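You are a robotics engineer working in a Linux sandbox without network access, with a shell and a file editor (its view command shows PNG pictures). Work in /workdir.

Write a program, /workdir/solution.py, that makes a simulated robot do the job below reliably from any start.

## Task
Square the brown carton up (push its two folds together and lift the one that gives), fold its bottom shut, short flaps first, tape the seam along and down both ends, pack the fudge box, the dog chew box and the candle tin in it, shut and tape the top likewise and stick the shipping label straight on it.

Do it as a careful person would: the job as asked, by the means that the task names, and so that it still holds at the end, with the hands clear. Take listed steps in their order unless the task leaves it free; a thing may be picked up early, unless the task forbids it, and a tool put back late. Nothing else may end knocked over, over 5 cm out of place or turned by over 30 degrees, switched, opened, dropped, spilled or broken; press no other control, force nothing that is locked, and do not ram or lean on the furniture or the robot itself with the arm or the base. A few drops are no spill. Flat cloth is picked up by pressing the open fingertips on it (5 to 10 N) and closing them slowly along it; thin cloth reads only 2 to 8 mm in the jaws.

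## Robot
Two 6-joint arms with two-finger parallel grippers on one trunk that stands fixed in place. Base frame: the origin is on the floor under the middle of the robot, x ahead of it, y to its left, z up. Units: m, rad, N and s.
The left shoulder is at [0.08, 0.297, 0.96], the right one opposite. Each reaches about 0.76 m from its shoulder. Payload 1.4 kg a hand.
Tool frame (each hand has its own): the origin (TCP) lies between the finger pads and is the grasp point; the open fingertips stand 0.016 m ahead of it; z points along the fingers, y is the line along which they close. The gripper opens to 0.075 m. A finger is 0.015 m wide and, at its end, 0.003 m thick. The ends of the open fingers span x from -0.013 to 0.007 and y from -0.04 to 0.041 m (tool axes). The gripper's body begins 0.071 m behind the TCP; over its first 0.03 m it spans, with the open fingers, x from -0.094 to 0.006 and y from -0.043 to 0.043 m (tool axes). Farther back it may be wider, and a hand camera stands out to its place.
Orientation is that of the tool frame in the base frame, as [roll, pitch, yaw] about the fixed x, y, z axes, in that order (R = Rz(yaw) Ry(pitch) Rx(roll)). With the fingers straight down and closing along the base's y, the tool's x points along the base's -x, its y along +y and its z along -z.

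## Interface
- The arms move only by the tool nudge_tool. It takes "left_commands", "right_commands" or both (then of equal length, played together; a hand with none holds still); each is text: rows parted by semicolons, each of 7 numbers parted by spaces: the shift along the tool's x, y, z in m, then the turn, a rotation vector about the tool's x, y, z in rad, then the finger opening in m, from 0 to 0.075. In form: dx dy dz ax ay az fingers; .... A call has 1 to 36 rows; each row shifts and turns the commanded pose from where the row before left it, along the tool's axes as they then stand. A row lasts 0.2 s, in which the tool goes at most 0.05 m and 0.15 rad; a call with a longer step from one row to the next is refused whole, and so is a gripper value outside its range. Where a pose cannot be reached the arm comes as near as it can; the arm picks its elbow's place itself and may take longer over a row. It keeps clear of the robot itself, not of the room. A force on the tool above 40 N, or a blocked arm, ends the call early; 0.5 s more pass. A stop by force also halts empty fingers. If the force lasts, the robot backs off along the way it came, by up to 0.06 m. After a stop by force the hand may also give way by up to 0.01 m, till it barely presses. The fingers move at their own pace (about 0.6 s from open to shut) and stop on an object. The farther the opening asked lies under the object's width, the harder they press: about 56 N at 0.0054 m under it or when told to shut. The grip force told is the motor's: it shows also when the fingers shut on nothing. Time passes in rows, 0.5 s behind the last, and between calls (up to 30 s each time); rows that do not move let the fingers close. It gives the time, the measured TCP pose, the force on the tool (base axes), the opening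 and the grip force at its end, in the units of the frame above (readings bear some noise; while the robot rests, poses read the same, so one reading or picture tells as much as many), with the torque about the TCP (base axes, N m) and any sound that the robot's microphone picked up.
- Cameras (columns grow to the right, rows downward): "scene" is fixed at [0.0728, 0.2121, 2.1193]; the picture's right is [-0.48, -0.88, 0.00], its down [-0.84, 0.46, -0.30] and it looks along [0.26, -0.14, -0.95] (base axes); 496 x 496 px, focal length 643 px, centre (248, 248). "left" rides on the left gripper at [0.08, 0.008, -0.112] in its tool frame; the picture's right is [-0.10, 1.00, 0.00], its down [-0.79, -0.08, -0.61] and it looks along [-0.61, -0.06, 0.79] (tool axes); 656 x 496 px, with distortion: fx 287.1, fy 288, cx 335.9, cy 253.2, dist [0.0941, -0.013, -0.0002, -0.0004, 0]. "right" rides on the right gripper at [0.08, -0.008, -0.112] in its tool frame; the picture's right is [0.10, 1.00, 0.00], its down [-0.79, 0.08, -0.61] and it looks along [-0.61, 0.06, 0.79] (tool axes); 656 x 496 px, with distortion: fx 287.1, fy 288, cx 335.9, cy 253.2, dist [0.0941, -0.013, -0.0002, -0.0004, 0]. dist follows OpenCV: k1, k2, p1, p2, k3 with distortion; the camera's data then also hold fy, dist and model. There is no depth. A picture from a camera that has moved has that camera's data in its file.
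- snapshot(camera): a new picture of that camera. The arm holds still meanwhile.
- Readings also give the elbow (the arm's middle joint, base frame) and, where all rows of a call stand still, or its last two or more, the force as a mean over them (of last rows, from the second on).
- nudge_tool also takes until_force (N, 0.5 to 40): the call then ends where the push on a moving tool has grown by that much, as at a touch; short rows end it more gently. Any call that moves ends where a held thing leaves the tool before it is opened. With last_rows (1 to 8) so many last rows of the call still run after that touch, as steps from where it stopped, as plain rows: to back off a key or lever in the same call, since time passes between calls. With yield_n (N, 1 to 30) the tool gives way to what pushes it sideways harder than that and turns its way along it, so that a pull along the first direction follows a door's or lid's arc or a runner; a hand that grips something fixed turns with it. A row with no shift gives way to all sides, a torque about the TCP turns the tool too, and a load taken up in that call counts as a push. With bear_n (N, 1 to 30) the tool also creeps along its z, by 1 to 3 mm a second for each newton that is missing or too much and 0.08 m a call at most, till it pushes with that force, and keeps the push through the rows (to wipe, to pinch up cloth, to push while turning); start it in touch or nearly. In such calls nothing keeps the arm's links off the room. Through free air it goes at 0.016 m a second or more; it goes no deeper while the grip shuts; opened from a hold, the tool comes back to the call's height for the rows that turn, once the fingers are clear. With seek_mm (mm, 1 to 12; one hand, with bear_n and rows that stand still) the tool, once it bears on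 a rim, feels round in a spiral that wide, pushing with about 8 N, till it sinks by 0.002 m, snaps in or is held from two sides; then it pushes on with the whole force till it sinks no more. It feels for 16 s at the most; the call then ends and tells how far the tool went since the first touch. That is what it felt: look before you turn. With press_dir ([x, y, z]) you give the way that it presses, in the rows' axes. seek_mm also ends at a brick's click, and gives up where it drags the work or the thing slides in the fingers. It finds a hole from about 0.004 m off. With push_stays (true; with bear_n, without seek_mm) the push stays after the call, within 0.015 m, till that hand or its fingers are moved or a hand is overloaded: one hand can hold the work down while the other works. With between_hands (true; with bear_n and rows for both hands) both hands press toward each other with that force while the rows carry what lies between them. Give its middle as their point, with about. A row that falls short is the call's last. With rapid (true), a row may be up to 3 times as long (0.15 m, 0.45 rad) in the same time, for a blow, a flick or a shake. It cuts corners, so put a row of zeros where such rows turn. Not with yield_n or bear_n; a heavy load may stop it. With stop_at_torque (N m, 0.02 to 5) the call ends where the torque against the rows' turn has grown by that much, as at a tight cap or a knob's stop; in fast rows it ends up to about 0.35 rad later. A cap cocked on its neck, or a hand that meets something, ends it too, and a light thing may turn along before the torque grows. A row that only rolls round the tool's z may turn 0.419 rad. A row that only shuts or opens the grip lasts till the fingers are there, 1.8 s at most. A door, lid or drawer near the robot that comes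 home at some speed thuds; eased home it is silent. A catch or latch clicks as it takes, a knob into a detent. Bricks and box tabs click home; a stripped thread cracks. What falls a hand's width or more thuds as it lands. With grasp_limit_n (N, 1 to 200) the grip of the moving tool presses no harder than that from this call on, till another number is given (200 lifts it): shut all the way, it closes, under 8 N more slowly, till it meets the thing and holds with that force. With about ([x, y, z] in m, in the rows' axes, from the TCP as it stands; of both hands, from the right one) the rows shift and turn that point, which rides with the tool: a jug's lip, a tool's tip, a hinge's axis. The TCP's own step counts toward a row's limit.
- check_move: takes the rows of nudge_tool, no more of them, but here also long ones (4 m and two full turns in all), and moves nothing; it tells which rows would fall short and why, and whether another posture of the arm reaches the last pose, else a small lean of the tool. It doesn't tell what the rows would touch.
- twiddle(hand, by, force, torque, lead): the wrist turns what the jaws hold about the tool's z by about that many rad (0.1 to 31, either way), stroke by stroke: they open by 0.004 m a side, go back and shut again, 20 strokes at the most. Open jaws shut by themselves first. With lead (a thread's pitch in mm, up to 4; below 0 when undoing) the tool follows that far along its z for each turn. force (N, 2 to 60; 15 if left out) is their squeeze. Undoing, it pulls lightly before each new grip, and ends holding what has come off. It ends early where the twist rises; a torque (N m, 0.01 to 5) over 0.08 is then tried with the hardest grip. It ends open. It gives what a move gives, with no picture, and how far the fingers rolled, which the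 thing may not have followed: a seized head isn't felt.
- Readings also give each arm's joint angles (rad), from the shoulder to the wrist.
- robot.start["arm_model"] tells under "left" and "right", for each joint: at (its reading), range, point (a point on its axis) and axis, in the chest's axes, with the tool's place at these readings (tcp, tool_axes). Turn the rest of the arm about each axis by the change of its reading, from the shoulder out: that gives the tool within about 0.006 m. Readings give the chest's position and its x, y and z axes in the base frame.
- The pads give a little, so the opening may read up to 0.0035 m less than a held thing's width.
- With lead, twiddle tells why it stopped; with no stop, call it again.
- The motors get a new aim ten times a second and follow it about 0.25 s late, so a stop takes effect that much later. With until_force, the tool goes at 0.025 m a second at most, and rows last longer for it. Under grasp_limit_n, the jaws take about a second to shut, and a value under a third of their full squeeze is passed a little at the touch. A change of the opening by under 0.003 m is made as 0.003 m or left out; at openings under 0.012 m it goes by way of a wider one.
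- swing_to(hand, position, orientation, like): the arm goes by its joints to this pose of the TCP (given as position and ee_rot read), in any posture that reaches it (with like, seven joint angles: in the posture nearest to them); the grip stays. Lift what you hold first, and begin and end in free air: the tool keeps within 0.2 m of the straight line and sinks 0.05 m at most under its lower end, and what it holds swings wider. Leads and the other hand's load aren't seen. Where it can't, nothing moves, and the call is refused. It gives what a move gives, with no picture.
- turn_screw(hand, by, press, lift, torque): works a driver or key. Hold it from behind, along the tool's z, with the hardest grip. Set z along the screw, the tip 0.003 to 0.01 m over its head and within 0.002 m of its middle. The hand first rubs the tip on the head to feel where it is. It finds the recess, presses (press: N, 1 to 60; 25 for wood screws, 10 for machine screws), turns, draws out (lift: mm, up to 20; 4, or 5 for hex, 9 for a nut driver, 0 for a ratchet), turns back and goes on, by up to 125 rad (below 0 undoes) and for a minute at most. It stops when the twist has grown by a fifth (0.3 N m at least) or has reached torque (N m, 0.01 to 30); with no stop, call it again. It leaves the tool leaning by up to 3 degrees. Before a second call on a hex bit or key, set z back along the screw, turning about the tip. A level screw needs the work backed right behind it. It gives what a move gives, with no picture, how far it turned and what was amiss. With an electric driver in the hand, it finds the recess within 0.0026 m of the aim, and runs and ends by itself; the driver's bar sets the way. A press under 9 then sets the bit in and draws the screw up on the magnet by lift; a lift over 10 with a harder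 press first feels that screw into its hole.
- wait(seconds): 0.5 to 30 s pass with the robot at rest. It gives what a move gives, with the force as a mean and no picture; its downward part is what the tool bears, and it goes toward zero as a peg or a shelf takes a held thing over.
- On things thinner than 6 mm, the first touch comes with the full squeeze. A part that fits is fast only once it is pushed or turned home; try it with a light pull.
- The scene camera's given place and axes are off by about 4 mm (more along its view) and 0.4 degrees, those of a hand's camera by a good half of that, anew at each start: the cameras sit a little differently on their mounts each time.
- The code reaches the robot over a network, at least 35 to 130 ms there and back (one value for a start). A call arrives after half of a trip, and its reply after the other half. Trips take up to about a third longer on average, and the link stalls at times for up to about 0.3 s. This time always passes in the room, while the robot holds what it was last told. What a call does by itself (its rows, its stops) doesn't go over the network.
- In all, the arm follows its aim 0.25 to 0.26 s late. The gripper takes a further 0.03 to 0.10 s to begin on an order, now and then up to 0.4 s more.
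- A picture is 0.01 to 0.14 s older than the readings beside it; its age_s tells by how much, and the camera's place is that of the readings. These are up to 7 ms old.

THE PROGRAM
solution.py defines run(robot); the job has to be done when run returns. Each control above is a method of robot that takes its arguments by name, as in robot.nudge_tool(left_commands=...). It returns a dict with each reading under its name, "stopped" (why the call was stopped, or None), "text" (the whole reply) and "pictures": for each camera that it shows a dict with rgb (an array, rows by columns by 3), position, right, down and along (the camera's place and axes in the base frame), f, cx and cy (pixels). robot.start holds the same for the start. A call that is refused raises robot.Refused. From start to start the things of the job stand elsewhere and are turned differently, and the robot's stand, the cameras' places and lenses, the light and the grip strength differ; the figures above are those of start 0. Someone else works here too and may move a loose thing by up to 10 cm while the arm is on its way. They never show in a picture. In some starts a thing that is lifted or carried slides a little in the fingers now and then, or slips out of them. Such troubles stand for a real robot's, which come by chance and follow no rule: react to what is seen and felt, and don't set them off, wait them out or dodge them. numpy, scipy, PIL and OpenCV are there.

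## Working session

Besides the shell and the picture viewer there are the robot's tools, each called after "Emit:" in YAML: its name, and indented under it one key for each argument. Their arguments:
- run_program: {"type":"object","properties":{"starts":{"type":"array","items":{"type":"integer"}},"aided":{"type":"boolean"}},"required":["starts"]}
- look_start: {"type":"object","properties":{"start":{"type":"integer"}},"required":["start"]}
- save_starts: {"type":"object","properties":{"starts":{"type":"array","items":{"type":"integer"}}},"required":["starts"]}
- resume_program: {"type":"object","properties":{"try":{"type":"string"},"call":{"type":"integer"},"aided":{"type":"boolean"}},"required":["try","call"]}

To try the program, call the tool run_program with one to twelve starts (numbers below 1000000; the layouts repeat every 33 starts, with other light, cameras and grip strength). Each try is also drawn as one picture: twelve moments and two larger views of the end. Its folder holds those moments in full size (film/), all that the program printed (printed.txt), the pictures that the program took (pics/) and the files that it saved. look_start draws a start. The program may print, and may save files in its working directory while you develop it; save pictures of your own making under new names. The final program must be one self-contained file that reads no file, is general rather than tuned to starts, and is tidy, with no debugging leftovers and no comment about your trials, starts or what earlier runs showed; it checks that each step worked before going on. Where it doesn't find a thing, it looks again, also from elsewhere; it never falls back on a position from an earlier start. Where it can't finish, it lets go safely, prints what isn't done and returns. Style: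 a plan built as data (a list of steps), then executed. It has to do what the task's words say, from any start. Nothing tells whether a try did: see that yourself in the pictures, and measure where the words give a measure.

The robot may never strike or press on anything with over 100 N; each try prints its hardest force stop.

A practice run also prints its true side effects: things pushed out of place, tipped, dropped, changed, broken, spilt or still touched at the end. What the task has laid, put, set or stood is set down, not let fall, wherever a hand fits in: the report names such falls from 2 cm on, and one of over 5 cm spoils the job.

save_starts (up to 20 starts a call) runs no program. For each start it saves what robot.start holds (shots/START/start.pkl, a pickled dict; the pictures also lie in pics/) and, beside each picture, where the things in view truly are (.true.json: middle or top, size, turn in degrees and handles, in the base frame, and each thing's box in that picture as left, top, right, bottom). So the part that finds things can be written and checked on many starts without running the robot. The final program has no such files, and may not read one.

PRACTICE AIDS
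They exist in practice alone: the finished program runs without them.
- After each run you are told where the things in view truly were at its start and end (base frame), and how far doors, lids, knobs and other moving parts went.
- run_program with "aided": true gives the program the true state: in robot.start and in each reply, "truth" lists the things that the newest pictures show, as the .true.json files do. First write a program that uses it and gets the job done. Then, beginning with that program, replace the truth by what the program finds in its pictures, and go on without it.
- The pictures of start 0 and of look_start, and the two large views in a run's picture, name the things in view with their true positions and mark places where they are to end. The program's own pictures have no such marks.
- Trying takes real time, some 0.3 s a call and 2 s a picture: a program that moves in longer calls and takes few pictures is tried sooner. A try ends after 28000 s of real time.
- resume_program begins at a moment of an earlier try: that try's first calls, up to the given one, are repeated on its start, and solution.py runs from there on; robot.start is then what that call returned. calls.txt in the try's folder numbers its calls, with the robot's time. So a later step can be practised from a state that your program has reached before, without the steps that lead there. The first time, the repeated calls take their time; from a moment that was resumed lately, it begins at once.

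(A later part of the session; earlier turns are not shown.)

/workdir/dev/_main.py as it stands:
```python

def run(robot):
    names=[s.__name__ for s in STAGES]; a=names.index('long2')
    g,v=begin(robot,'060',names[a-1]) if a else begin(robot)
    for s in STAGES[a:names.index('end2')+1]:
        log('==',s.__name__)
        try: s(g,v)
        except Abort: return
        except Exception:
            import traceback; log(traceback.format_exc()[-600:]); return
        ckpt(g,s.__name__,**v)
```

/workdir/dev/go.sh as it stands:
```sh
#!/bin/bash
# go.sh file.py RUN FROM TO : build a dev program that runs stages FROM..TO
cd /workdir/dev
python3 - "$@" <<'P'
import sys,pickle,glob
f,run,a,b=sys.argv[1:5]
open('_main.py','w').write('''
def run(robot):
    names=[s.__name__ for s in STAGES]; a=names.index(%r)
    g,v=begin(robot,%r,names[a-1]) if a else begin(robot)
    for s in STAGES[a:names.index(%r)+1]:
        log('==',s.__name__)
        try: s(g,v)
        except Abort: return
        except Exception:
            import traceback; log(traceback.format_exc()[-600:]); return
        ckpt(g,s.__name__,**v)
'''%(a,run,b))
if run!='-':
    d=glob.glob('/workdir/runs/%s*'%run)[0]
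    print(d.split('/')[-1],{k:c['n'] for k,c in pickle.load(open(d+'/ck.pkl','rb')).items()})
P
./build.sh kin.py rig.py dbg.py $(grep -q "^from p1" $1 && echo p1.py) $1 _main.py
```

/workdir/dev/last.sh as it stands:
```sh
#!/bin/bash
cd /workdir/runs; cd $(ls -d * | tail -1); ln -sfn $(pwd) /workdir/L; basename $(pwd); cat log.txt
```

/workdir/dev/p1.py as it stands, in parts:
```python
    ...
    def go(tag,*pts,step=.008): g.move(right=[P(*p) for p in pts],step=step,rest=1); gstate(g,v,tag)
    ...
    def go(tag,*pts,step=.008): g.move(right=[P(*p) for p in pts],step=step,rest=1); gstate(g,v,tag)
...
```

```bash
cd /workdir/dev; cat p1.py
```

```text
from dbg import *
S=dict(left=1,right=-1); X=np.array([1.,0,0]); Y=np.array([0,1.,0])
def walls(g):
    log('   ',' '.join(n.split()[2][0]+':'+ints(t['centre'],1000) for n,t in upd(g.last).items() if n.endswith(' wall')))
def Rb(b): return axes([np.cos(b*D2R),0,-np.sin(b*D2R)],y=[0,1,0])
def square(g,v):
    c=np.array(TRUTH['brown carton']['centre']); yaw=TRUTH['brown carton']['yaw']*D2R
    u=np.array([np.cos(yaw),np.sin(yaw),0]); up=UP; c[2]=BOARD; fw=np.cross(up,u)
    def RLf(th): return axes(u*np.sin(th*D2R)-up*np.cos(th*D2R)+fw*0.35,x=[-1,0,0])
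    def RRf(th): return axes(-u*np.sin(th*D2R)-up*np.cos(th*D2R),x=[-1,0,0])
    RL=RLf(38); RR=RRf(15)
    pl=c-u*0.13-fw*0.005; pr=c+u*0.31
    g.move(left=tip(pl+up*0.15,RL),right=tip(pr+up*0.15,RR),grip=dict(left=0,right=0))
    g.move(left=tip(pl-up*0.002,RL),right=tip(pr-up*0.002,RR),step=0.02)
    g.move(left=shifted(g.cmd['left'],u*0.025),right=shifted(g.cmd['right'],-u*0.04),step=0.008); state(g,'in',[])
    def at(a,D): return tip(c-u*.12+D*(u*np.cos(a*D2R)+up*np.sin(a*D2R))-up*0.002,RRf(15-a*0.4))
    g.move(right=[at(4,0.39),at(15,0.39),at(25,0.39),at(30,0.39),at(30,0.35),at(33,0.31),at(35,0.28)],step=0.015); state(g,'sq',[])
    d=np.array([.483,-.11,BOARD])-c
    g.move(left=shifted(g.cmd['left'],up*.014-u*.012),step=.01)
    g.move(left=shifted(g.cmd['left'],d),right=shifted(g.cmd['right'],d),step=.01); state(g,'shift',[]); c=c+d
    v['c']=c; v['u']=u
def further(g,v):
    c,u=v['c'],v['u']; up=UP; fw=np.cross(UP,u)
    def RRf(th): return axes(-u*np.sin(th*D2R)-up*np.cos(th*D2R)+fw*.2,x=[-1,0,0])
    def at(W):
        return tip(c+u*.125+.17*(u*np.cos(W*D2R)+up*np.sin(W*D2R))-up*.008,RRf(0))
    L=g.cmd['left']; p=L[:3,3]+L[:3,2]*.016
    g.move(left=tip(p-up*.003,axes(u*np.sin(55*D2R)-up*np.cos(55*D2R)+fw*0.35,x=[-1,0,0])),right=at(95),step=.01,turn=.06); state(g,'tilt')
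    g.move(right=[at(W) for W in (110,120,128)],step=.01); g.wait(10); state(g,'far',[])
    g.move(right=[at(W) for W in (115,100,85,75)]+[shifted(at(70),u*.05+up*.03)],step=.015); state(g,'back',[])
    g.move(left=shifted(g.cmd['left'],-u*.05+up*.08))
    W=TRUTH['brown carton right wall']['now']*D2R; v['W']=W
    v['c']=np.array(TRUTH['brown carton']['centre'])+.085*(u*np.cos(W)+up*np.sin(W))
def Rf(b,psi=20): return rot(Y,b*D2R)@axes([np.cos(psi*D2R),np.sin(psi*D2R),0],y=[0,0,-1])
def pinch(g,v):
    W=v['W']; c=np.array(TRUTH['brown carton']['centre']); u=v['u']; fw=np.cross(UP,u)
    P=c+.17*(u*np.cos(W)+UP*np.sin(W))-fw*.108
    g.move(left=shifted(g.cmd['left'],[-.05,.1,.1]))
    g.move(right=[shifted(g.cmd['right'],[-.08,0,.08]),pose(P+[-.075,-.08,.06],Rf(45)),pose(P+[-.06,-.02,.022],Rf(35)),pose(P+UP*.005,Rf(25))],grip=dict(right=.06),step=.025,rest=1); state(g,'pre')
    g.move(right=pose(P+[.002,.003,.022],Rf(25)),grip=dict(right=.025),step=.006,rest=1); state(g,'half')
    g.move(right=pose(P+[.02,.02,.09],Rf(25)),grip=dict(right=0),step=.018,rest=1); state(g,'pinch')
    v['P']=P
def stand(g,v):
    P=v['P']; K=np.array([.365,-.08,BOARD])
    def at(a): return K+rot(Y,a*D2R)@np.array([-.243,0,.17])
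    g.move(right=[pose(P+[.02,.04,.14],Rf(45)),pose(at(65)+UP*.025,Rf(76))],step=.02,turn=.09,rest=2); state(g,'up')
    g.move(right=[pose(at(a),Rf(76)) for a in (65,70,75,80,85,90)],step=.015,rest=2); state(g,'down')
def T_(n): return np.array(TRUTH['brown carton'+n]['centre'])
def frame(g):
    c=T_(''); yaw=TRUTH['brown carton']['yaw']*D2R; u=np.array([np.cos(yaw),np.sin(yaw),0]); fw=np.cross(UP,u)
    W=[TRUTH[n]['now'] for n in ('brown carton right wall','brown carton left wall') if n in upd(g.shot)][0]*D2R
    e=u*np.cos(W)+fw*np.sin(W)
    return c+e*.085,u,e
def flaps(g): pic(g,'scene','f'); log({k[13:].replace(' flap',''):t['now'] for k,t in upd(g.shot).items() if 'now' in t and 'top' not in k})
def Rn(h,b=87,psi=20): return rot(Y,b*D2R)@axes([np.cos(psi*D2R),-S[h]*np.sin(psi*D2R),0],y=[0,0,S[h]])
def hold0(g,h,front):
    P=front*[1,1,0]+[-.003,S[h]*.07,BOARD+.246]; T=pose(P,Rn(h))
    g.move(**{h:[shifted(T,[-.012,S[h]*.05,.085]),shifted(T,[-.01,0,.06]),T]},grip={h:.06},rest=1)
    g.jaws(**{h:0}); state(g,'hold')
def letgo(g,h):
    g.jaws(**{h:.04}); C=g.cmd[h]
    g.move(**{h:[shifted(C,[-.01,0,.06]),shifted(C,[-.03,S[h]*.2,.08])]})
def fold(g,h,c):
    def at(th,r=.068):
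        o=Y*S[h]; R=axes(-o*np.sin(40*D2R)-UP*np.cos(40*D2R),x=o)
        return tip(c+o*.12+r*(UP*np.cos(th*D2R)-o*np.sin(th*D2R))+X*np.interp(th,[45,100],[-.062,0]),R)
    g.move(**{h:[shifted(at(-30),UP*.06+Y*S[h]*.04),shifted(at(-30),Y*S[h]*.03)]},grip={h:0},rest=1); state(g,'pre')
    for ths in ((-15,0),(15,30),(45,60),(75,90),(100,110,120),(135,150)):
        g.move(**{h:[at(t) for t in ths]},step=.012); state(g,'th%d'%ths[-1])
    flaps(g)
    g.move(**{h:[at(110),at(80),shifted(at(40),UP*.04+Y*S[h]*.05)]},step=.02,rest=1); state(g,'out',[])
def release(g,v):
    g.move(left=shifted(g.cmd['left'],UP*.14))
    g.jaws(right=.04); C=g.cmd['right']; g.move(right=[shifted(C,[-.01,-.02,.06]),shifted(C,[-.07,-.2,.08])]); state(g,'off',[])
def short(g,v):
    pic(g,'scene','a'); c,u,e=frame(g); c[2]=BOARD+.186; n=-u
    def at(h,th,lead,r=.066):
        o=n*S[h]; R=axes(-o*np.sin(42*D2R)-UP*np.cos(42*D2R),x=o); t=th*D2R
        return tip(c+o*.122+r*(UP*np.cos(t)-o*np.sin(t))-lead*(UP*np.sin(t)+o*np.cos(t)),R)
    g.move(**{h:[shifted(at(h,0,-.05),UP*.06),at(h,0,-.03)] for h in HANDS},grip=dict(left=.06,right=.06),rest=1); state(g,'pre')
    for ths in ((0,10,20,30,45),(60,75,90,105,120,126)):
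        g.move(**{h:[at(h,t,min(.022,t*.001)) for t in ths] for h in HANDS},step=.012); state(g,'th%d'%ths[-1])
        if abs(TRUTH['brown carton right wall']['now']-90)>14: break
    g.wait(18); state(g,'dwell')
    g.move(**{h:[at(h,100,0),at(h,80,0),shifted(at(h,40,0),UP*.04+n*S[h]*.05)] for h in HANDS},step=.02,rest=1); state(g,'out',[])
    flaps(g)
def fm(th,o): t=th*D2R; return UP*np.cos(t)-o*np.sin(t), o*np.cos(t)+UP*np.sin(t)
def long(g,v):
    pic(g,'scene','a'); c,u,e=frame(g); c[2]=BOARD+.187; fw=np.cross(UP,u)
    def RP(th,psi=62*D2R): f,m=fm(th,fw); return axes(-f*np.cos(psi)-u*np.sin(psi),y=m)
    def P(th,r=.064): return pose(c+fw*.087+u*.102+fm(th,fw)[0]*r,RP(th))
    def N(th,r=.064): f,m=fm(th,-fw); return pose(c-fw*.087-u*.108+f*r,axes(u,x=-f))
    L=tip(c-u*.062-fw*.035-UP*.027,axes(u*np.sin(42*D2R)-UP*np.cos(42*D2R),x=-u))
    P0=pose(P(2)[:3,3],RP(7))
    g.move(left=[shifted(L,UP*.1-u*.03),shifted(L,UP*.06),L],right=[shifted(P0,UP*.07+u*.1),shifted(P0,UP*.02+u*.05),P0],grip=dict(left=0,right=.05),rest=1); state(g,'pre',[])
    g.jaws(right=0)
    g.move(right=[shifted(P(t),-UP*.008) for t in (12,28,46,60,74)],turn=.09); state(g,'far',[])
    g.move(left=[shifted(L,UP*.05-u*.02),shifted(L,UP*.08-u*.1),shifted(N(0),-u*.07),N(0)],grip=dict(left=.05),rest=1)
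    g.jaws(left=0)
    g.move(left=[shifted(N(t),-UP*.006) for t in (12,28,46,60,74)],turn=.09); state(g,'near')
    g.move(left=N(48),grip=dict(left=.012),turn=.1); g.move(left=[shifted(N(42),-u*.06),shifted(N(30),-u*.09+UP*.05)],grip=dict(left=.02)); state(g,'free',[])
    RN=axes(u*np.sin(25*D2R)-UP*np.cos(25*D2R),x=-u)
    def H(x,z): return tip(c-u*.06+fw*(x+.025)+UP*z,RN)
    g.move(left=[shifted(H(-.075,.11),-u*.05),H(-.075,.10),H(-.07,.07),H(-.047,.057),H(-.022,.036),H(-.008,.003),H(-.015,-.01)],grip=dict(left=.05),step=.02,rest=1); state(g,'press')
    g.move(right=P(70),left=H(-.025,-.015),grip=dict(right=.012),rest=1); state(g,'open',[])
    g.move(right=[shifted(P(70),UP*.005+u*.06),shifted(P(50),UP*.05+u*.15)],step=.02); state(g,'away',['left'])
    g.move(left=H(-.025,-.045),step=.01,rest=2); state(g,'flat',['left']); pic(g,'scene','in'); flaps(g)
    v['c']=c; v['u']=u
STAGES=[square,further,pinch,stand,release,short,long]
def gripf(al,gx=-.07,flip=1):
    a=al*D2R
    return tip([gx,-.018,-.024],axes([np.cos(a),0,-np.sin(a)],x=flip*np.array([np.sin(a),0,np.cos(a)])))
def gunpose():
    t=TRUTH['red tape gun']; return pose(t['centre'],rot(UP,t['yaw']*D2R))
ROLL=np.array([.14,-.048,0])
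def gun(g,v):
    g.move(right=pose([.36,-.44,.97],DOWN),grip=dict(right=.055)); pic(g,'scene','look')
    G=gunpose(); H=gripf(90,-.06,-1); v['G0']=G
    g.move(right=[shifted(G@H,UP*.12),shifted(G@H,UP*.05)]); g.move(right=G@H,step=.015)
    g.jaws(right=0)
    yaw=np.arctan2(G[1,3]+.3,G[0,3]-.06)+68*D2R
    G2=pose(G[:3,3]+[0,-.03,0],rot(UP,yaw))
    g.move(right=[shifted(G@H,UP*.02),shifted(G2@H,UP*.02),G2@H],step=.015,turn=.08); state(g,'turned',['right'])
    g.jaws(right=.055); g.move(right=shifted(g.cmd['right'],UP*.1))
    G=gunpose(); H=gripf(78,-.055,1)
    mid=[pose(g.cmd['right'][:3,3],rot(UP,a*D2R)@g.cmd['right'][:3,:3]) for a in (-60,-120,-170)]
    g.move(right=mid+[shifted(G@H,UP*.1)]); g.move(right=G@H,step=.015)
    g.jaws(right=0); state(g,'grip',['right'])
    G=gunpose(); Hm=np.linalg.inv(G)@g.at('right'); v['Hm']=Hm
    g.move(right=shifted(g.cmd['right'],UP*.15),step=.02); state(g,'lift',['right'])
    Gu=pose([.44,-.40,1.04],rot(UP,.5)@np.column_stack([[0,0,-1],[0,-1,0],[-1,0,0]]))
    g.move(right=Gu@Hm,turn=.1,rest=3); state(g,'upright')
def gunat(c,u,s,z,th,x=0):
    t=-u; fw=np.cross(UP,u); a=th*D2R
    R=np.column_stack([-UP*np.cos(a)-t*np.sin(a),-t*np.cos(a)+UP*np.sin(a),-fw])
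    return pose(c+t*s+UP*z+fw*x-R@ROLL,R)
def truegun(g,v):
    G=g.at('right')@np.linalg.inv(v['Hm']); upd(g.last); t=TRUTH['red tape gun']
    a=unit(G[:3,:3]@[-.0935,-.018,0]); b=unit(np.array(t['handles'][0])-t['centre'])
    return pose(t['centre'],Rot.from_rotvec(np.cross(a,b)).as_matrix()@G[:3,:3]),G
def gstate(g,v,tag):
    c,u=v['c'],v['u']; out=''
    for G in truegun(g,v)[::-1]:
        p=G[:3,3]+G[:3,:3]@ROLL-c
        out+=' (s%d z%d x%d th%.0f)'%(-p@u*1000,p[2]*1000,p@np.cross(UP,u)*1000,np.degrees(np.arctan2(G[:3,0]@u,-G[2,0])))
    G=g.at('right')@np.linalg.inv(v['Hm']); tau,q=g.strain('right'); T,J=g.arm['right'].jac(q)
    def Jp(p): return J[:3]+np.cross(J[3:].T,p-T[:3,3]).T
    tau=tau-Jp(G[:3,3]+G[:3,:3]@COM).T@(-UP*WEIGHT); w=1/np.array([1,1,1,.3,.15,.15])
    F=np.linalg.lstsq(Jp(G[:3,3]+G[:3,:3]@ROLL).T*w[:,None],tau*w,rcond=None)[0]
    state(g,tag+out+' F(%.1f %.1f %.1f)'%(-F@u,F[2],F@np.cross(UP,u)),[])
COM=np.array([.01,0,0]); WEIGHT=5.
def roller(g,v):
    c,u=v['c'],v['u']
    def P(s,z,th,Fs=0,Fz=0,x=0):
        G=gunat(c,u,s,z,th,x)
        return g.braced('right',G@v['Hm'],(G[:3,3]+G[:3,:3]@COM,-UP*WEIGHT),(G[:3,3]+G[:3,:3]@ROLL,-u*Fs+UP*Fz))
    return P
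def hd(b): return np.array([np.cos(b*D2R),np.sin(b*D2R),0])
def lean(d,p): return d*np.cos(p*D2R)-UP*np.sin(p*D2R)
def push(g,h,p,R,F,off=0):
    return g.braced(h,tip(p+R[:,1]*off,R),(p,-F))
def heading(u): return np.degrees(np.arctan2(-u[1],-u[0]))%360
def slide(g,c0,b0,c1,b1,z,F=2.5):
    def at(k,gapw,F):
        c=c0+(c1-c0)*k; b=b0+(b1-b0)*k; t=hd(b); fw=np.cross(t,UP); c=np.r_[c[:2],z]; out={}
        for h in HANDS:
            e1,e2=-t*S[h],-fw*S[h]; K=c-e1*.1225-e2*.0875; dg=unit(c-K)
            d=hd(max(b-215,-102) if h=='left' else min(b-35,92)); y=np.cross(UP,d)
            p=K+.03*(abs(y@e1)*e1+abs(y@e2)*e2)-dg*gapw-d*.005
            out[h]=push(g,h,p,axes(lean(d,46),x=-UP),dg*F)
        return out
    def path(L): return {h:[p[h] for p in L] for h in HANDS}
    up=lambda P,d: {h:shifted(P[h],UP*d) for h in HANDS}
    g.move(**path([up(at(0,.07,0),.13),at(0,.045,0)]),grip=dict(left=.06,right=.06))
    g.move(**path([at(0,0,0),at(0,0,F)]),step=.015,rest=1); state(g,'squeeze')
    g.move(**path([at(k,0,F) for k in (.25,.5,.75,1)]),step=.015,turn=.08,rest=2); state(g,'slid')
    g.move(**path([at(1,0,0),at(1,.04,0),up(at(1,.05,0),.13)]),step=.02); state(g,'off',[])
def lift(g,v):
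    g.move(left=[shifted(g.cmd['left'],UP*.13),shifted(g.cmd['left'],UP*.15+Y*.12)],step=.025)
def turn(g,v):
    pic(g,'scene','a'); c,u,e=frame(g); slide(g,c,heading(u),np.array([.43,-.11,0]),145,BOARD+.125)
def hold(g,v):
    pic(g,'scene','a'); c,u,e=frame(g); c[2]=BOARD+.189; v['c'],v['u']=c,u; press(g,c,u)
def press(g,c,u):
    RN=axes(lean(u,62),x=-u)
    def H(z,F): return push(g,'left',c-u*.07+UP*z,RN,-UP*F)
    g.move(left=[H(.11,0),H(.075,0)],grip=dict(left=.075),rest=1)
    g.move(left=[H(.04,2),H(.025,6)],step=.015); g.move(left=H(0,16),grip=dict(left=.055),step=.008,rest=2); state(g,'held',['left'])
def wall(g,v):
    c,u=v['c'],v['u']; P=roller(g,v); t=-u; fw=np.cross(UP,u)
    def go(tag,*pts,step=.008): g.move(right=[P(*p) for p in pts],step=step,rest=1); gstate(g,v,tag)
    go('pre',(-.17,-.055,-20),step=.02)
    go('press',(-.135,-.055,-20),(-.135,-.055,-20,-5))
    go('up',(-.135,-.035,-20,-5))
    go('up',(-.135,-.015,-18,-5))
    go('up',(-.135,-.003,-15,-5))
    go('edge',(-.131,.008,-10,-3,3))
    go('on',(-.122,.0125,-5,-1,5),(-.11,.0125,0,0,5),step=.006)
    go('on',(-.05,.0125,5,0,5))
def tape(g,v):
    c,u=v['c'],v['u']; P=roller(g,v); t=-u; fw=np.cross(UP,u)
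    def go(tag,*pts,step=.008): g.move(right=[P(*p) for p in pts],step=step,rest=1); gstate(g,v,tag)
    d=hd(80); RL=axes(lean(-d,33),x=d); p=c+fw*.062+t*.05
    g.move(left=[shifted(g.at('left'),UP*.03),tip(p+UP*.04,RL)],grip=dict(left=.055)); g.move(left=push(g,'left',p,RL,-UP*11),grip=dict(left=0),step=.012,rest=1); state(g,'side',['left'])
    go('top',(.03,.0125,15,-.5,5),(.08,.0125,38,-.5,5)); pic(g,'scene','top')
def end(g,v):
    c,u=v['c'],v['u']; P=roller(g,v); t=-u
    def go(tag,*pts,step=.008): g.move(right=[P(*p) for p in pts],step=step,rest=1); gstate(g,v,tag)
    go('top',(.11,.0125,42,0,4.5),(.128,.0125,44,0,4),(.138,.008,46,0,2),step=.007)
    go('edge',(.136,-.005,48,2,0),(.135,-.008,48,5,0))
    go('down',(.135,-.035,48,5,0)); go('down',(.135,-.06,48,5,0))
    go('cut',(.135,-.06,38,4,0)); go('cut',(.135,-.06,28,4,0))
    go('off',(.14,-.06,30),(.17,-.04,30),(.19,.0,20),(.17,.06,10),step=.015)
    go('away',(0,.06,0),(-.2,.05,-5),step=.025)
    g.move(left=[shifted(g.at('left'),UP*.05),aim(c+t*.27+UP*.1,c+t*.12-UP*.03)],grip=dict(left=.075)); pic(g,'left','end'); pic(g,'scene','end')
STAGES+=[lift,turn,gun,hold,wall,tape,end]
def gunheld(g,v,G,w=1): return g.braced('right',G@v['Hm'],(G[:3,3]+G[:3,:3]@COM,-UP*WEIGHT*w))
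def gunback(g,v):
    G0=v['G0']; yaw=np.arctan2(G0[1,3]+.3,G0[0,3]-.06)+68*D2R; G2=pose(G0[:3,3]+[0,-.03,0],rot(UP,yaw))
    Gu=pose([.44,-.40,1.06],rot(UP,.5)@np.column_stack([[0,0,-1],[0,-1,0],[-1,0,0]]))
    g.move(right=[gunheld(g,v,Gu),gunheld(g,v,shifted(G2,UP*.13))],turn=.1)
    g.move(right=[gunheld(g,v,shifted(G2,UP*.02))],step=.02,rest=1); state(g,'above',['right'])
    g.move(right=[gunheld(g,v,shifted(G2,-UP*.002),0)],step=.008,rest=1); state(g,'down',['right'])
    g.jaws(right=.055); g.move(right=shifted(g.cmd['right'],UP*.15)); state(g,'off',['right'])
    C=g.cmd['right']; g.move(right=[pose(C[:3,3],rot(UP,a*D2R)@C[:3,:3]) for a in (60,120)])
def back(g,v):
    pic(g,'scene','a'); c,u,e=frame(g); slide(g,c,heading(u),np.array([.44,-.09,0]),100,BOARD+.125)
def flip(g,v):
    pic(g,'scene','a'); c,u,e=frame(g); b0=heading(u); c0=np.r_[c[:2],BOARD+.13]
    def at(c,b,phi,p,F,gapw=0):
        t=hd(b); R=rot(t,phi*D2R)@axes(-t,x=-UP); top=R[:,1]*np.sign(R[2,1])*.0315*(p>0)
        R=rot(np.cross(UP,-t),p*D2R)@R; pl=c+t*(.124+gapw)+top
        TL=tip(pl-R[:,1]*np.sign(R[2,1])*.0315*(p>0),R)
        RR=axes(lean(hd(88),30 if p<30 else 38),x=-X); pr=c-t*(.126+gapw)
        return dict(left=g.braced('left',TL,(pl,t*F-UP*.55*(F>0))),right=g.braced('right',tip(pr,RR),(pr,-t*F-UP*.55*(F>0))))
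    def path(L): return {h:[p[h] for p in L] for h in HANDS}
    g.move(**path([at(c0+UP*.13,b0,-90,30,0,.06),at(c0,b0,-90,15,0,.03)]),grip=dict(left=.06,right=0))
    F=10
    g.move(**path([at(c0,b0,-90,15,0),at(c0,b0,-90,15,F)]),step=.012,rest=1); state(g,'squeeze')
    c1=np.array([.44,-.08,1.0]); c2=np.array([.41,-.06,BOARD+.058])
    g.move(**path([at(c0+UP*.03,b0,-90,12,F)]),step=.01,rest=1); state(g,'up')
    g.move(**path([at((c0+c1)/2+UP*.02,(b0+103)/2,-90,5,F),at(c1,103,-90,0,F)]),step=.015,turn=.08,rest=1); state(g,'up'); pic(g,'scene','up')
    if T_('')[2]<.93: raise Abort()
    g.move(**path([at(c1,103,p,0,F) for p in (-60,-30,0)]),turn=.12,rest=1); state(g,'half'); pic(g,'scene','half')
    g.move(**path([at(c1,103,p,0,F) for p in (30,60,90)]),turn=.12,rest=1); state(g,'over'); pic(g,'scene','over')
    g.move(**path([at(c1-UP*.06,100,90,15,F),at(c2+UP*.03,96,90,30,F)]),step=.02,turn=.08,rest=1); state(g,'low'); pic(g,'scene','low')
    g.move(**path([at(c2-UP*.008,96,90,30,F)]),step=.008,rest=1); state(g,'down')
    g.move(**path([at(c2,96,90,30,0),at(c2+UP*.01,96,90,30,0,.03),at(c2+UP*.2,96,90,30,0,.07)]),step=.02); state(g,'off',[]); pic(g,'scene','off')
STAGES+=[gunback,back,flip]
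def upright(g):
    pic(g,'scene','a'); c=T_(''); u=hd(TRUTH['brown carton']['yaw']); fw=np.cross(UP,u)
    return np.r_[(c-fw*.0865)[:2],BOARD],u
def placeR(t,gam): return axes(-UP*np.cos(gam*D2R)+t*np.sin(gam*D2R),x=t)
def margin(g,h,T):
    a=g.arm[h]; q,e=a.ik(T,np.array([.2,.8,1.7,.3,1.57,0]),iters=80)
    return min((q-a.lo).min(),(a.hi-q).min())-e*100
def put(g,v,h,name,side,gam,off,height,width):
    for k in range(3):
        t0=TRUTH[name]; p=np.r_[t0['centre'][:2],BOARD+height-.006]
        ds=[hd(t0['yaw']+a) for a in ((0,180) if h=='left' else range(0,360,30))]
        d=max(ds,key=lambda d:min(margin(g,h,pose(p+UP*z,placeR(d,gam))) for z in (0,.06)))
        T=pose(p+d*.008*(h=='left'),placeR(d,gam))
        g.move(**{h:[pose(p+UP*.27,g.cmd[h][:3,:3]),shifted(T,UP*.1),shifted(T,UP*.05)][2*(k>0):]},grip={h:.075},rest=1)
        fix=settle(g,h,shifted(T,UP*.05),1); pic(g,h,'hover'); state(g,'hover',[h])
        if np.linalg.norm(np.array(TRUTH[name]['centre'])[:2]-p[:2])<.003: break
    g.move(**{h:fix(T)},step=.015,rest=1); state(g,'at',[h]); g.jaws(**{h:0},grasp_limit_n=15); state(g,'grip',[h])
    c,u=upright(g); t=-u*S[h]; fw=np.cross(UP,u); R=placeR(t,gam)
    def at(s,x,z): P=pose(c+t*s+fw*x+UP*(z+.008+height-.006),R); return g.braced(h,P,(P[:3,3],-UP*1.5*(z>0)))
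    g.move(**{h:[shifted(T,UP*.05),shifted(T,UP*.22),at(off,0,.22)]},rest=1); state(g,'above',[h])
    g.move(**{h:[at(off,0,.12),at(off,side*.01,.065)]},step=.02,rest=1); state(g,'in',[h])
    g.move(**{h:[at(off-.008,side*.036,.05),at(off-.008,side*.036,.01),at(off-.008,side*.036,-.006)]},step=.012,rest=1); state(g,'down',[h]); pic(g,h,'down')
    g.jaws(**{h:width+.008},grasp_limit_n=200)
    g.move(**{h:[at(off-.008,side*.034,.04),at(off,0,.08),at(off,0,.22)]},step=.02); state(g,'out',[])
def pack(g,v):
    g.move(right=shifted(g.cmd['right'],[-.05,-.1,.03]))
    put(g,v,'left','fudge box',1,-20,-.039,.036,.052)
    put(g,v,'left','dog chew box',-1,-20,-.039,.04,.055)
    g.move(left=shifted(g.cmd['left'],[0,.22,0]))
    put(g,v,'right','candle tin',0,-30,-.054,.04,.055); pic(g,'right','packed')
    g.move(right=shifted(g.cmd['right'],[0,-.2,0]))
def short2(g,v):
    c,u=upright(g); c[2]=BOARD+.101; n=-u
    def at(h,th,lead,r=.066):
        o=n*S[h]; R=axes(-o*np.sin(42*D2R)-UP*np.cos(42*D2R),x=o); t=th*D2R
        return tip(c+o*.122+r*(UP*np.cos(t)-o*np.sin(t))-lead*(UP*np.sin(t)+o*np.cos(t)),R)
    g.move(**{h:[shifted(at(h,0,-.05),UP*.09),at(h,0,-.03)] for h in HANDS},grip=dict(left=.06,right=.06),rest=1); state(g,'pre')
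    for ths in ((0,10,20,30,45),(60,75,90,105)):
        g.move(**{h:[at(h,t,min(.022,t*.001)) for t in ths] for h in HANDS},step=.012,rest=1); state(g,'th%d'%ths[-1])
    g.move(**{h:[at(h,100,0),at(h,80,0),shifted(at(h,40,0),UP*.04+n*S[h]*.05)] for h in HANDS},step=.02,rest=1); state(g,'out',[])
STAGES+=[pack,short2]
def worst(g,h,Ts):
    a=g.arm[h]; q=np.array([.2,.8,1.7,.3,1.57,0]); out=9
    for T in Ts:
        q,e=a.ik(T,q,iters=80); out=min(out,min((q-a.lo).min(),(a.hi-q).min())-e*100)
    return out
def longs(g,c,u):
    t=-u; fw=np.cross(UP,u)
    def side(h,o,th,p,cam,d,r):
        e=t*S[h]; f,m=fm(th,fw*o)
        return tip(c+fw*o*.087+e*(.12-d)+f*r,axes(-e*np.cos(p*D2R)-f*np.sin(p*D2R),x=f*cam))
    pn=max((-15,-5,5,15),key=lambda p:worst(g,'left',[side('left',-1,th,p,-1,.033,.06) for th in (18,50,82)]))
    pf=max((20,28,36,45),key=lambda p:worst(g,'right',[side('right',1,th,p,1,.033,.06) for th in (3,40,82)])); log(pn,pf)
    def D(th,r,F=0,d=.036): T=side('left',-1,th,36,-1,d,r); return g.braced('left',T,(T[:3,3]+T[:3,2]*.016,UP*F))
    def N(th,d=.033): return side('left',-1,th,pn,-1,d,.056)
    def P(th,d=.033): return side('right',1,th,pf,1,d,.06)
    RH=axes(lean(t,48),x=-t)
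    def H(z,s=.06): return tip(c-t*s+fw*.04+UP*z,RH)
    g.move(left=[shifted(D(0,.05,0,-.04),UP*.1),D(0,.05,0,-.04),D(0,.04,0,.03)],right=[H(.15,.09),H(.08,.07),H(.045,.065)],grip=dict(left=.04,right=0),rest=1); state(g,'pre')
    g.move(left=D(0,.002,3.5),right=H(-.012),grip=dict(left=.015),step=.012,rest=1); state(g,'pressed')
    g.jaws(left=0); state(g,'pinched',['left'])
    g.move(left=[D(th,.002,3) for th in (15,30,46)],turn=.08,rest=1); state(g,'near',['left'])
    g.move(right=[H(.05,.08),shifted(H(.09,.17),fw*.03),shifted(P(3,-.04),UP*.02),P(3)],grip=dict(right=.045),rest=1)
    g.jaws(right=0)
    g.move(right=[shifted(P(th),-UP*.008) for th in (12,22,34,48,64,84)],left=[D(th,.002,3) for th in (46,45,39,32,28,26)],turn=.09); state(g,'far')
    g.move(left=D(22,.005),right=P(62),grip=dict(left=.02),turn=.1); g.move(left=[D(20,.03,0,.02),N(18)],right=[P(54),P(50)],grip=dict(left=.04),step=.02,rest=1); state(g,'again',['left'])
    g.jaws(left=0)
    g.move(left=[shifted(N(th),-UP*.006) for th in (28,46,64,84)],turn=.09,rest=1); state(g,'both')
    g.move(left=N(50),right=P(48),grip=dict(left=.012,right=.012),turn=.1)
    g.move(left=[N(46,-.03),shifted(N(30,-.06),UP*.08)],right=[P(46,-.03),shifted(P(30,-.06),UP*.08)],grip=dict(left=.02,right=.02)); state(g,'free',[])
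def long2(g,v):
    c,u=upright(g); c[2]=BOARD+.104; longs(g,c,u)
def turn2(g,v):
    c,u=upright(g); slide(g,c,heading(u),np.array([.44,-.10,0]),145,BOARD+.072,6)
STAGES+=[long2,turn2]
def gun2(g,v):
    g.move(right=pose([.36,-.44,.97],DOWN),grip=dict(right=.055)); pic(g,'scene','look')
    G=gunpose(); H=gripf(78,-.055,1)
    mid=[pose(g.cmd['right'][:3,3],rot(UP,a*D2R)@g.cmd['right'][:3,:3]) for a in (-60,-120)]
    g.move(right=mid+[shifted(G@H,UP*.1)]); g.move(right=G@H,step=.015)
    g.jaws(right=0); state(g,'grip',['right'])
    G=gunpose(); v['Hm']=np.linalg.inv(G)@g.at('right')
    g.move(right=shifted(g.cmd['right'],UP*.15),step=.02)
    Gu=pose([.44,-.40,1.04],rot(UP,.5)@np.column_stack([[0,0,-1],[0,-1,0],[-1,0,0]]))
    g.move(right=Gu@v['Hm'],turn=.1,rest=3); state(g,'upright',[])
def hold2(g,v):
    c,u=upright(g); c[2]=BOARD+.1065; v['c'],v['u']=c,u; press(g,c,u)
def wall2(g,v): wall(g,v)
def tape2(g,v): tape(g,v)
def end2(g,v): end(g,v)
STAGES+=[gun2,hold2,wall2,tape2,end2]
```

```bash
cd /workdir/runs; ls | tail -12; grep -A30 "== wall2" 063*/log.txt | cut -c1-200 | head -60; echo; cat 055*/log.txt | cut -c1-200; cat ../dev/geo.py
```

```text
052_start11
053_start11
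054_start11
055_start11
056_start11
057_start11
058_start11
059_start11
060_start11
061_start11
062_start11
063_start11
== wall2
pre (s-168 z-51 x0 th-20) (s-165 z-47 x0 th-22) F(-0.2 0.7 -0.0) t458 C[481,-29,800 y-33 t90] G[645,-253,920 y140 t91]
  extra {'heard': 'rip'}
press (s-138 z-52 x5 th-19) (s-138 z-48 x4 th-20) F(-4.9 0.9 3.1) t460 heard=rip G[623,-233,921 y138 t92]
  extra {'heard': 'rip'}
up (s-137 z-39 x5 th-19) (s-139 z-36 x6 th-20) F(-4.6 -0.1 4.8) t462 heard=rip G[624,-232,934 y138 t92]
  extra {'heard': 'rip'}
up (s-137 z-15 x7 th-17) (s-138 z-12 x7 th-18) F(-4.5 0.4 5.2) t463 heard=rip G[621,-228,960 y137 t92]
  extra {'heard': 'rip'}
up (s-79 z13 x0 th-23) (s-78 z17 x-1 th-24) F(-0.8 1.4 1.5) t465 heard=rip G[584,-199,980 y145 t91]
edge (s-81 z8 x-3 th-18) (s-76 z13 x-3 th-20) F(0.8 2.2 1.2) t466 G[574,-194,984 y147 t90]
  extra {'heard': 'rip'}
on (s-93 z9 x-2 th-3) (s-88 z13 x-1 th-4) F(1.0 5.0 -0.7) t468 heard=rip G[554,-184,1004 y145 t90]
  extra {'heard': 'rip'}
on (s-55 z11 x3 th6) (s-50 z14 x3 th4) F(-0.4 3.3 2.2) t471 heard=rip G[508,-146,1012 y-28 t91]
CKPT wall2 call 207
== tape2
side t476 G[508,-145,1012 y-28 t91] |l 452,-3,869 e28,-28,58 r-10,-9,-2 F-2,1,12 w0.0
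  extra {'heard': 'rip, rip, rip, rip, rip'}
top (s78 z14 x1 th38) (s81 z14 x1 th38) F(-0.3 5.4 -0.2) t484 heard=rip, rip, rip, rip, rip G[334,-17,1009 y-36 t90]
CKPT tape2 call 211
== end2
  extra {'heard': 'rip'}
top (s140 z-5 x-8 th46) (s143 z-7 x-4 th46) F(-0.4 -0.9 0.1) t487 heard=rip G[268,30,979 y-38 t87]
edge (s128 z-4 x-1 th49) (s135 z-6 x4 th49) F(4.1 0.1 0.4) t489 G[271,33,976 y-36 t89]
down (s128 z-29 x0 th49) (s137 z-32 x4 th49) F(4.4 0.8 0.1) t490 G[271,34,951 y-36 t90]
down (s129 z-54 x1 th49) (s135 z-56 x4 th49) F(4.3 0.9 0.5) t492 G[271,33,926 y-36 t90]
  extra {'heard': 'snap'}
cut (s129 z-55 x1 th40) (s137 z-58 x5 th39) F(2.4 -0.1 1.4) t494 heard=snap G[288,21,935 y-36 t89]
cut (s131 z-50 x9 th30) (s140 z-51 x11 th30) F(2.0 -1.1 3.5) t495 C[482,-29,800 y-33 t90] G[307,10,948 y-32 t91]
off (s168 z52 x-6 th11) (s177 z51 x-6 th10) F(-0.2 -1.1 -0.0) t499 G[313,-5,1052 y-45 t88]

resumed 202.3 202.2 0,0,0,0,0,0
== end
  extra {'heard': 'rip'}
top (s107 z14 x0 th39) (s110 z14 x2 th39) F(-0.3 4.8 -0.0) t204 heard=rip C[398,-163,884 y-34 t90] G[312,-1,1090 y-33 t90] L[545,260,823 y-90 t0] Fu[310,240,766 y-86 t0] Do[418,236,768 y-146 t0] Ti[31
edge (s134 z-5 x-9 th37) (s137 z-6 x-6 th38) F(0.3 1.8 -0.7) t205 G[290,11,1070 y-36 t87]
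edge (s141 z-5 x-9 th37) (s143 z-6 x-7 th38) F(0.4 0.3 -1.2) t206 G[284,14,1070 y-36 t87]
  extra {'heard': 'rip'}
edge (s123 z-3 x-6 th40) (s130 z-5 x-1 th41) F(4.9 1.3 -2.1) t208 heard=rip C[403,-166,884 y-33 t90] G[291,11,1069 y-35 t89]
  extra {'heard': 'rip'}
down (s123 z-22 x-4 th40) (s131 z-23 x0 th40) F(5.0 1.7 -1.7) t210 heard=rip G[291,11,1051 y-34 t89]
  extra {'heard': 'snap'}
down (s122 z-40 x0 th41) (s130 z-42 x5 th41) F(4.7 2.6 -1.1) t211 heard=snap C[407,-165,884 y-32 t90] G[292,13,1032 y-32 t91]
cut (s126 z-50 x-1 th30) (s134 z-52 x2 th30) F(3.2 0.9 -0.6) t213 G[310,-1,1030 y-33 t90]
cut (s128 z-43 x6 th22) (s137 z-43 x8 th22) F(3.4 2.2 -0.9) t214 G[327,-8,1041 y-29 t91]
cut (s131 z-39 x10 th16) (s140 z-40 x12 th16) F(2.2 2.7 -0.9) t216 G[338,-14,1044 y-24 t92]
off (s168 z-56 x-7 th30) (s169 z-58 x-5 th31) F(0.1 -0.5 -1.0) t219 G[277,18,1023 y-35 t88]
off (s170 z55 x-7 th10) (s177 z54 x-7 th10) F(-0.1 0.8 -2.2) t222 G[314,-9,1138 y-39 t89]
away (s-196 z50 x13 th-4) (s-191 z52 x15 th-5) F(-0.7 0.8 1.5) t227 G[655,-230,1124 y101 t94]
CKPT end call 94
"""Offline geometry: hand/arm/carton as convex pieces, clearance and drawing."""
import sys; sys.path.insert(0, '/workdir/dev')
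from rig import *
import pickle, cv2, itertools
from scipy.spatial import ConvexHull
np.set_printoptions(precision=3, suppress=True, linewidth=170)
D2R = np.pi / 180; UP = np.array([0, 0, 1.]); BOARD = 0.748
S0 = pickle.load(open('/workdir/shots/0/start.pkl', 'rb'))
ARM = {h: Arm(S0, h) for h in HANDS}
def tip(p, R, ahead=0.016): return pose(np.asarray(p, float) - R[:, 2] * ahead, R)
def boxv(x, y, z): return np.array(list(itertools.product(x, y, z)), float)
def tf(T, P): return np.asarray(P) @ T[:3, :3].T + T[:3, 3]
def cyl(a, b, r, n=8):
    a, b = np.array(a, float), np.array(b, float); d = unit(b - a); e = unit(np.cross(d, [0.3, 0.5, 0.81])); f = np.cross(d, e)
    ring = np.array([r * (np.cos(t) * e + np.sin(t) * f) for t in np.arange(n) * 2 * np.pi / n])
    return np.r_[a + ring, b + ring]
def hand_parts(T, w):
    P = {}
    for s, n in ((1, 'f+'), (-1, 'f-')):
        P[n] = np.r_[boxv((-.008, .007), (s * w / 2, s * (w / 2 + .003)), (.016,)), boxv((-.066, .007), (s * w / 2, s * (w / 2 + .026)), (-.068,))]
    P['body'] = boxv((-.094, .006), (-.043, .043), (-.101, -.071))
    P['motor'] = cyl((-.044, 0, -.1), (-.044, 0, -.2), .032)
    P['cam'] = np.r_[boxv((.068, .096), (-.018, .018), (-.128, -.1))]
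    P['stalk'] = boxv((-.02, .07), (-.006, .006), (-.128, -.116))
    return {k: tf(T, v) for k, v in P.items()}
def arm_parts(h, q, w):
    T, p, d = ARM[h].chain(q)
    P = hand_parts(T, w)
    P['j6'] = cyl(p[4] - d[4] * .02, p[4] + d[4] * .02, .035) if False else cyl(p[4] - (p[4] - p[5] - d[5] * ((p[4] - p[5]) @ d[5])) * 0.1, p[4] + unit(p[4] - p[5] - d[5] * ((p[4] - p[5]) @ d[5])) * .045, .033)
    P['j5'] = cyl(p[3] - d[3] * .035, p[3] + d[3] * .035, .04)
    P['fore'] = cyl(p[2], p[3], .042)
    P['upper'] = cyl(p[1], p[2], .042)
    return P
LEN, WID, HGT, FLAP = .24, .17, .101, .085
def carton_parts(T, W=90, flaps={}):
    """Frame: x along the long walls, y front->back, z bottom->top, origin mid."""
    c, s = np.cos(W * D2R), np.sin(W * D2R); e = np.array([c, s, 0]) * WID / 2; x = np.array([LEN / 2, 0, 0])
    K = [-x - e, x - e, x + e, -x + e]; P = {}
    for n, a, b in zip('frbl', K, K[1:] + K[:1]):
        d = unit(b - a); inn = np.cross(UP, d)
        P[n + 'W'] = np.array([p + UP * z + inn * t for p in (a, b) for z in (-HGT / 2, HGT / 2) for t in (-.002, .002)])
        for end, sg in (('b', -1), ('t', 1)):
            an = flaps.get(n + end, 0) * D2R; v = UP * sg * np.cos(an) + inn * np.sin(an); nn = np.cross(d, v)
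            P[n + end] = np.array([p + UP * sg * HGT / 2 + v * l + nn * t for p in (a + d * .003, b - d * .003) for l in (0, FLAP) for t in (-.002, .002)])
    return {k: tf(T, v) for k, v in P.items()}
def dist(A, B):
    """Distance of convex hulls (0 if they meet), by Frank-Wolfe steps."""
    v = A.mean(0) - B.mean(0); lo = -1
    for i in range(60):
        n = np.linalg.norm(v)
        if n < 2e-4: return 0.
        s = A[np.argmin(A @ v)] - B[np.argmax(B @ v)]
        lo = max(lo, s @ v / n)
        if n - lo < 5e-4 or lo > .06: break
        d = s - v; v = v + d * np.clip(-(v @ d) / (d @ d), 0, 1)
    return max(lo, 0.)
def near(PA, PB, lim=.01, skip=()):
    out = []
    for a, A in PA.items():
        for b, B in PB.items():
            if (a, b) in skip: continue
            if np.any(A.min(0) - B.max(0) > lim) or np.any(B.min(0) - A.max(0) > lim): continue
            d = dist(A, B)
            if d < lim: out.append((a, b, round(d * 1000)))
    return out
SEEDS = {'left': [np.array([.2, .8, 1.7, .3, 1.57, 0])], 'right': [np.array([.2, .8, 1.7, .3, 1.57, 0])]}
def ik(h, T, q=None):
    q, e = ARM[h].ik(T, SEEDS[h][0] if q is None else q, iters=60)
    return q, e, min((q - ARM[h].lo).min(), (ARM[h].hi - q).min())
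def draw(groups, name='a', c=(.4, 0, .95), sc=550, size=420, frames=None):
    def one(groups):
        ims = []
        for u, v in (((0, -1, 0), (-1, 0, 0)), ((0, -1, 0), (0, 0, -1)), ((1, 0, 0), (0, 0, -1))):
            im = np.full((size, size, 3), 255, np.uint8)
            for P, col in groups:
                for V in P.values():
                    px = np.c_[(V - c) @ u, (V - c) @ v] * sc + size / 2
                    cv2.polylines(im, [cv2.convexHull(px.astype(np.int32))], True, col, 1, cv2.LINE_AA)
            ims.append(im)
        return np.hstack(ims)
    cv2.imwrite('/workdir/v/%s.png' % name, np.vstack([one(g) for g in (frames or [groups])]))
```

```bash
cd /workdir/dev; python3 - <<'P'
s=open('p1.py').read()
a=s.index("    go('top',(.11,.0125,42,0,4.5)"); b=s.index("    go('off',(.14,-.06,30)")
s=s[:a]+"""    go('top',(.105,.0125,42,0,4.5),step=.007); go('top',(.12,.0115,44,0,4),step=.005); go('top',(.13,.008,46,1,3),step=.005)
    go('edge',(.136,.001,47,3,1),step=.005); go('edge',(.135,-.008,47,6.5,0),step=.005)
    go('down',(.135,-.035,47,6.5,0)); go('down',(.135,-.06,47,6.5,0))
    go('cut',(.135,-.06,38,6,0)); go('cut',(.135,-.06,28,4,0))
"""+s[b:]
open('p1.py','w').write(s)
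P
./go.sh p1.py 063 end2 end2
```

```text
063_start11 {'long2': 183, 'turn2': 188, 'gun2': 195, 'hold2': 199, 'wall2': 207, 'tape2': 211, 'end2': 222}
built
```

Emit:
resume_program:
  try: "063_start11"
  call: 211
  aided: true

```text
start 11: the program ran to its end; ended at 510 s after 14 calls; force stops 0; side effects: parcel gun is still touched; picture: runs/064_start11/film.png
truly, at the start (base frame, m): brown carton middle [0.425, -0.005, 0.75], turned -90.0 degrees; fudge box middle [0.31, 0.24, 0.766], turned -86.0 degrees; brown carton inside top [0.38, -0.005, 0.836], turned -90.0 degrees; dog chew box middle [0.418, 0.236, 0.768], turned -146.0 degrees; candle tin middle [0.315, -0.355, 0.768], turned -90.0 degrees; shipping label middle [0.545, 0.26, 0.823], turned -90.0 degrees; brown carton left bottom flap middle [0.335, 0.03, 0.757], turned to 0.0 degrees (shut 90.0, open 0.0); brown carton back bottom flap middle [0.331, -0.175, 0.76], turned to 0.0 degrees (shut 90.0, open 0.0); brown carton front bottom flap middle [0.331, -0.005, 0.75], turned to 0.0 degrees (shut 90.0, open 0.0); brown carton left wall middle [0.425, 0.03, 0.757], turned to 2.0 degrees (shut 90.0, open 0.0); label feeder middle [0.571, 0.26, 0.785], turned -90.0 degrees; brown carton right bottom flap middle [0.335, -0.21, 0.753], turned to -0.0 degrees (shut 90.0, open 0.0); brown carton back wall middle [0.425, -0.175, 0.76], turned to 178.0 degrees (shut 90.0, open 0.0); brown carton left top flap middle [0.515, 0.03, 0.757], turned to 0.0 degrees (shut 90.0, open 0.0); grey packing board middle [0.45, -0.09, 0.744], turned -90.0 degrees; brown carton right wall middle [0.425, -0.21, 0.753], turned to 2.0 degrees (shut 90.0, open 0.0)
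truly, at the end (base frame, m): brown carton middle [0.482, -0.029, 0.8], turned -33.0 degrees; shipping label middle [0.545, 0.26, 0.823], turned -90.0 degrees; red tape gun middle [0.639, -0.249, 1.046], turned 152.0 degrees; brown carton left top flap middle [0.368, -0.058, 0.847], turned to 89.9 degrees (shut 90.0, open 0.0); brown carton left wall middle [0.332, -0.035, 0.8], turned to 90.0 degrees (shut 90.0, open 0.0); brown carton front top flap middle [0.458, -0.065, 0.852], turned to 88.3 degrees (shut 90.0, open 0.0); brown carton back top flap middle [0.41, -0.138, 0.851], turned to 90.1 degrees (shut 90.0, open 0.0); brown carton back wall middle [0.386, -0.174, 0.8], turned to 90.0 degrees (shut 90.0, open 0.0); grey packing board middle [0.45, -0.091, 0.744], turned -90.0 degrees; brown carton right top flap middle [0.5, -0.145, 0.847], turned to 89.9 degrees (shut 90.0, open 0.0); brown carton right wall middle [0.536, -0.169, 0.8], turned to 90.0 degrees (shut 90.0, open 0.0); carton leaflet middle [0.789, -0.159, 0.873], turned -94.0 degrees; label feeder middle [0.571, 0.26, 0.785], turned -90.0 degrees
truly, parts that move: brown carton left bottom flap turns from 90 (shut) to 0 (open) degrees: 0 at the start, 0 to 89.8 on the way, 89.7 at the end; brown carton back bottom flap turns from 90 (shut) to 0 (open) degrees: 0 at the start, 0 to 0 on the way, 0 at the end; brown carton front bottom flap turns from 90 (shut) to 0 (open) degrees: 0 at the start, 0 to 0 on the way, 0 at the end; brown carton left wall turns from 90 (shut) to 0 (open) degrees: 2 at the start, 2 to 90 on the way, 90 at the end; brown carton right bottom flap turns from 90 (shut) to 0 (open) degrees: -0 at the start, -0 to -0 on the way, -0 at the end; brown carton back wall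 turns from 90 (shut) to 0 (open) degrees: 178 at the start, 90 to 178 on the way, 90 at the end; brown carton left top flap turns from 90 (shut) to 0 (open) degrees: 0 at the start, 0 to 92.6 on the way, 89.9 at the end; brown carton right wall turns from 90 (shut) to 0 (open) degrees: 2 at the start, 2 to 90 on the way, 90 at the end
```

```bash
cd /workdir/dev; ./last.sh | cut -c1-190
```

```text
064_start11
resumed 483.6 483.6 0,0,0,0,0,0
== end2
  extra {'heard': 'rip'}
top (s98 z15 x0 th43) (s101 z14 x0 th43) F(-1.3 4.1 1.2) t485 heard=rip C[481,-28,800 y-33 t90] G[308,3,1004 y-37 t89] L[545,260,823 y-90 t0] bt=90 ft=88 lt=90 rt=90 W=90
top (s112 z15 x-1 th45) (s114 z14 x1 th45) F(-1.0 4.1 0.6) t487 G[293,14,1001 y-37 t89]
top (s126 z7 x-2 th46) (s131 z4 x0 th46) F(0.9 2.9 -0.6) t489 C[481,-29,800 y-33 t90] G[279,25,991 y-37 t89]
edge (s123 z8 x-1 th49) (s129 z6 x1 th49) F(1.0 1.1 1.1) t490 G[275,29,989 y-37 t89]
edge (s120 z8 x0 th50) (s128 z6 x4 th50) F(6.1 2.8 -0.6) t492 G[275,29,988 y-36 t90]
down (s120 z7 x14 th50) (s129 z7 x20 th50) F(8.5 8.9 -2.0) t493 G[278,35,988 y-33 t95]
down (s121 z7 x29 th51) (s130 z8 x34 th51) F(10.6 14.2 -3.9) t495 G[280,41,987 y-30 t98]
cut (s121 z7 x41 th42) (s132 z7 x43 th41) F(6.9 12.5 -1.2) t496 C[482,-29,800 y-33 t90] G[299,33,997 y-26 t100]
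cut (s122 z7 x49 th31) (s129 z8 x49 th31) F(2.4 8.5 2.7) t498 G[323,18,1005 y-19 t101]
  extra {'heard': 'snap'}
off (s171 z50 x-6 th10) (s176 z50 x-12 th10) F(-0.3 -1.9 0.7) t502 heard=snap G[311,-6,1051 y-52 t87]
away (s-195 z53 x-1 th-5) (s-189 z57 x-6 th-6) F(0.0 0.6 -1.1) t506 G[638,-249,1046 y152 t89]
CKPT end2 call 225
```

```bash
cd /workdir/dev; python3 - <<'P'
s=open('p1.py').read()
a=s.index("    go('top',(.105,.0125,42,0,4.5)"); b=s.index("    go('off',(.14,-.06,30)")
s=s[:a]+"""    go('top',(.10,.0125,42,0,6.5),step=.007); go('top',(.118,.0125,44,0,6),step=.005); go('top',(.14,.0125,46,0,5.5),step=.005)
    go('edge',(.142,-.008,47,0,0),(.135,-.012,47,6.5,0),step=.007)
    go('down',(.135,-.035,47,6.5,0)); go('down',(.135,-.06,47,6.5,0))
    go('cut',(.135,-.06,41,6,0)); go('cut',(.135,-.06,32,5,0))
"""+s[b:]
open('p1.py','w').write(s)
P
./go.sh p1.py 063 end2 end2
```

```text
063_start11 {'long2': 183, 'turn2': 188, 'gun2': 195, 'hold2': 199, 'wall2': 207, 'tape2': 211, 'end2': 222}
built
```

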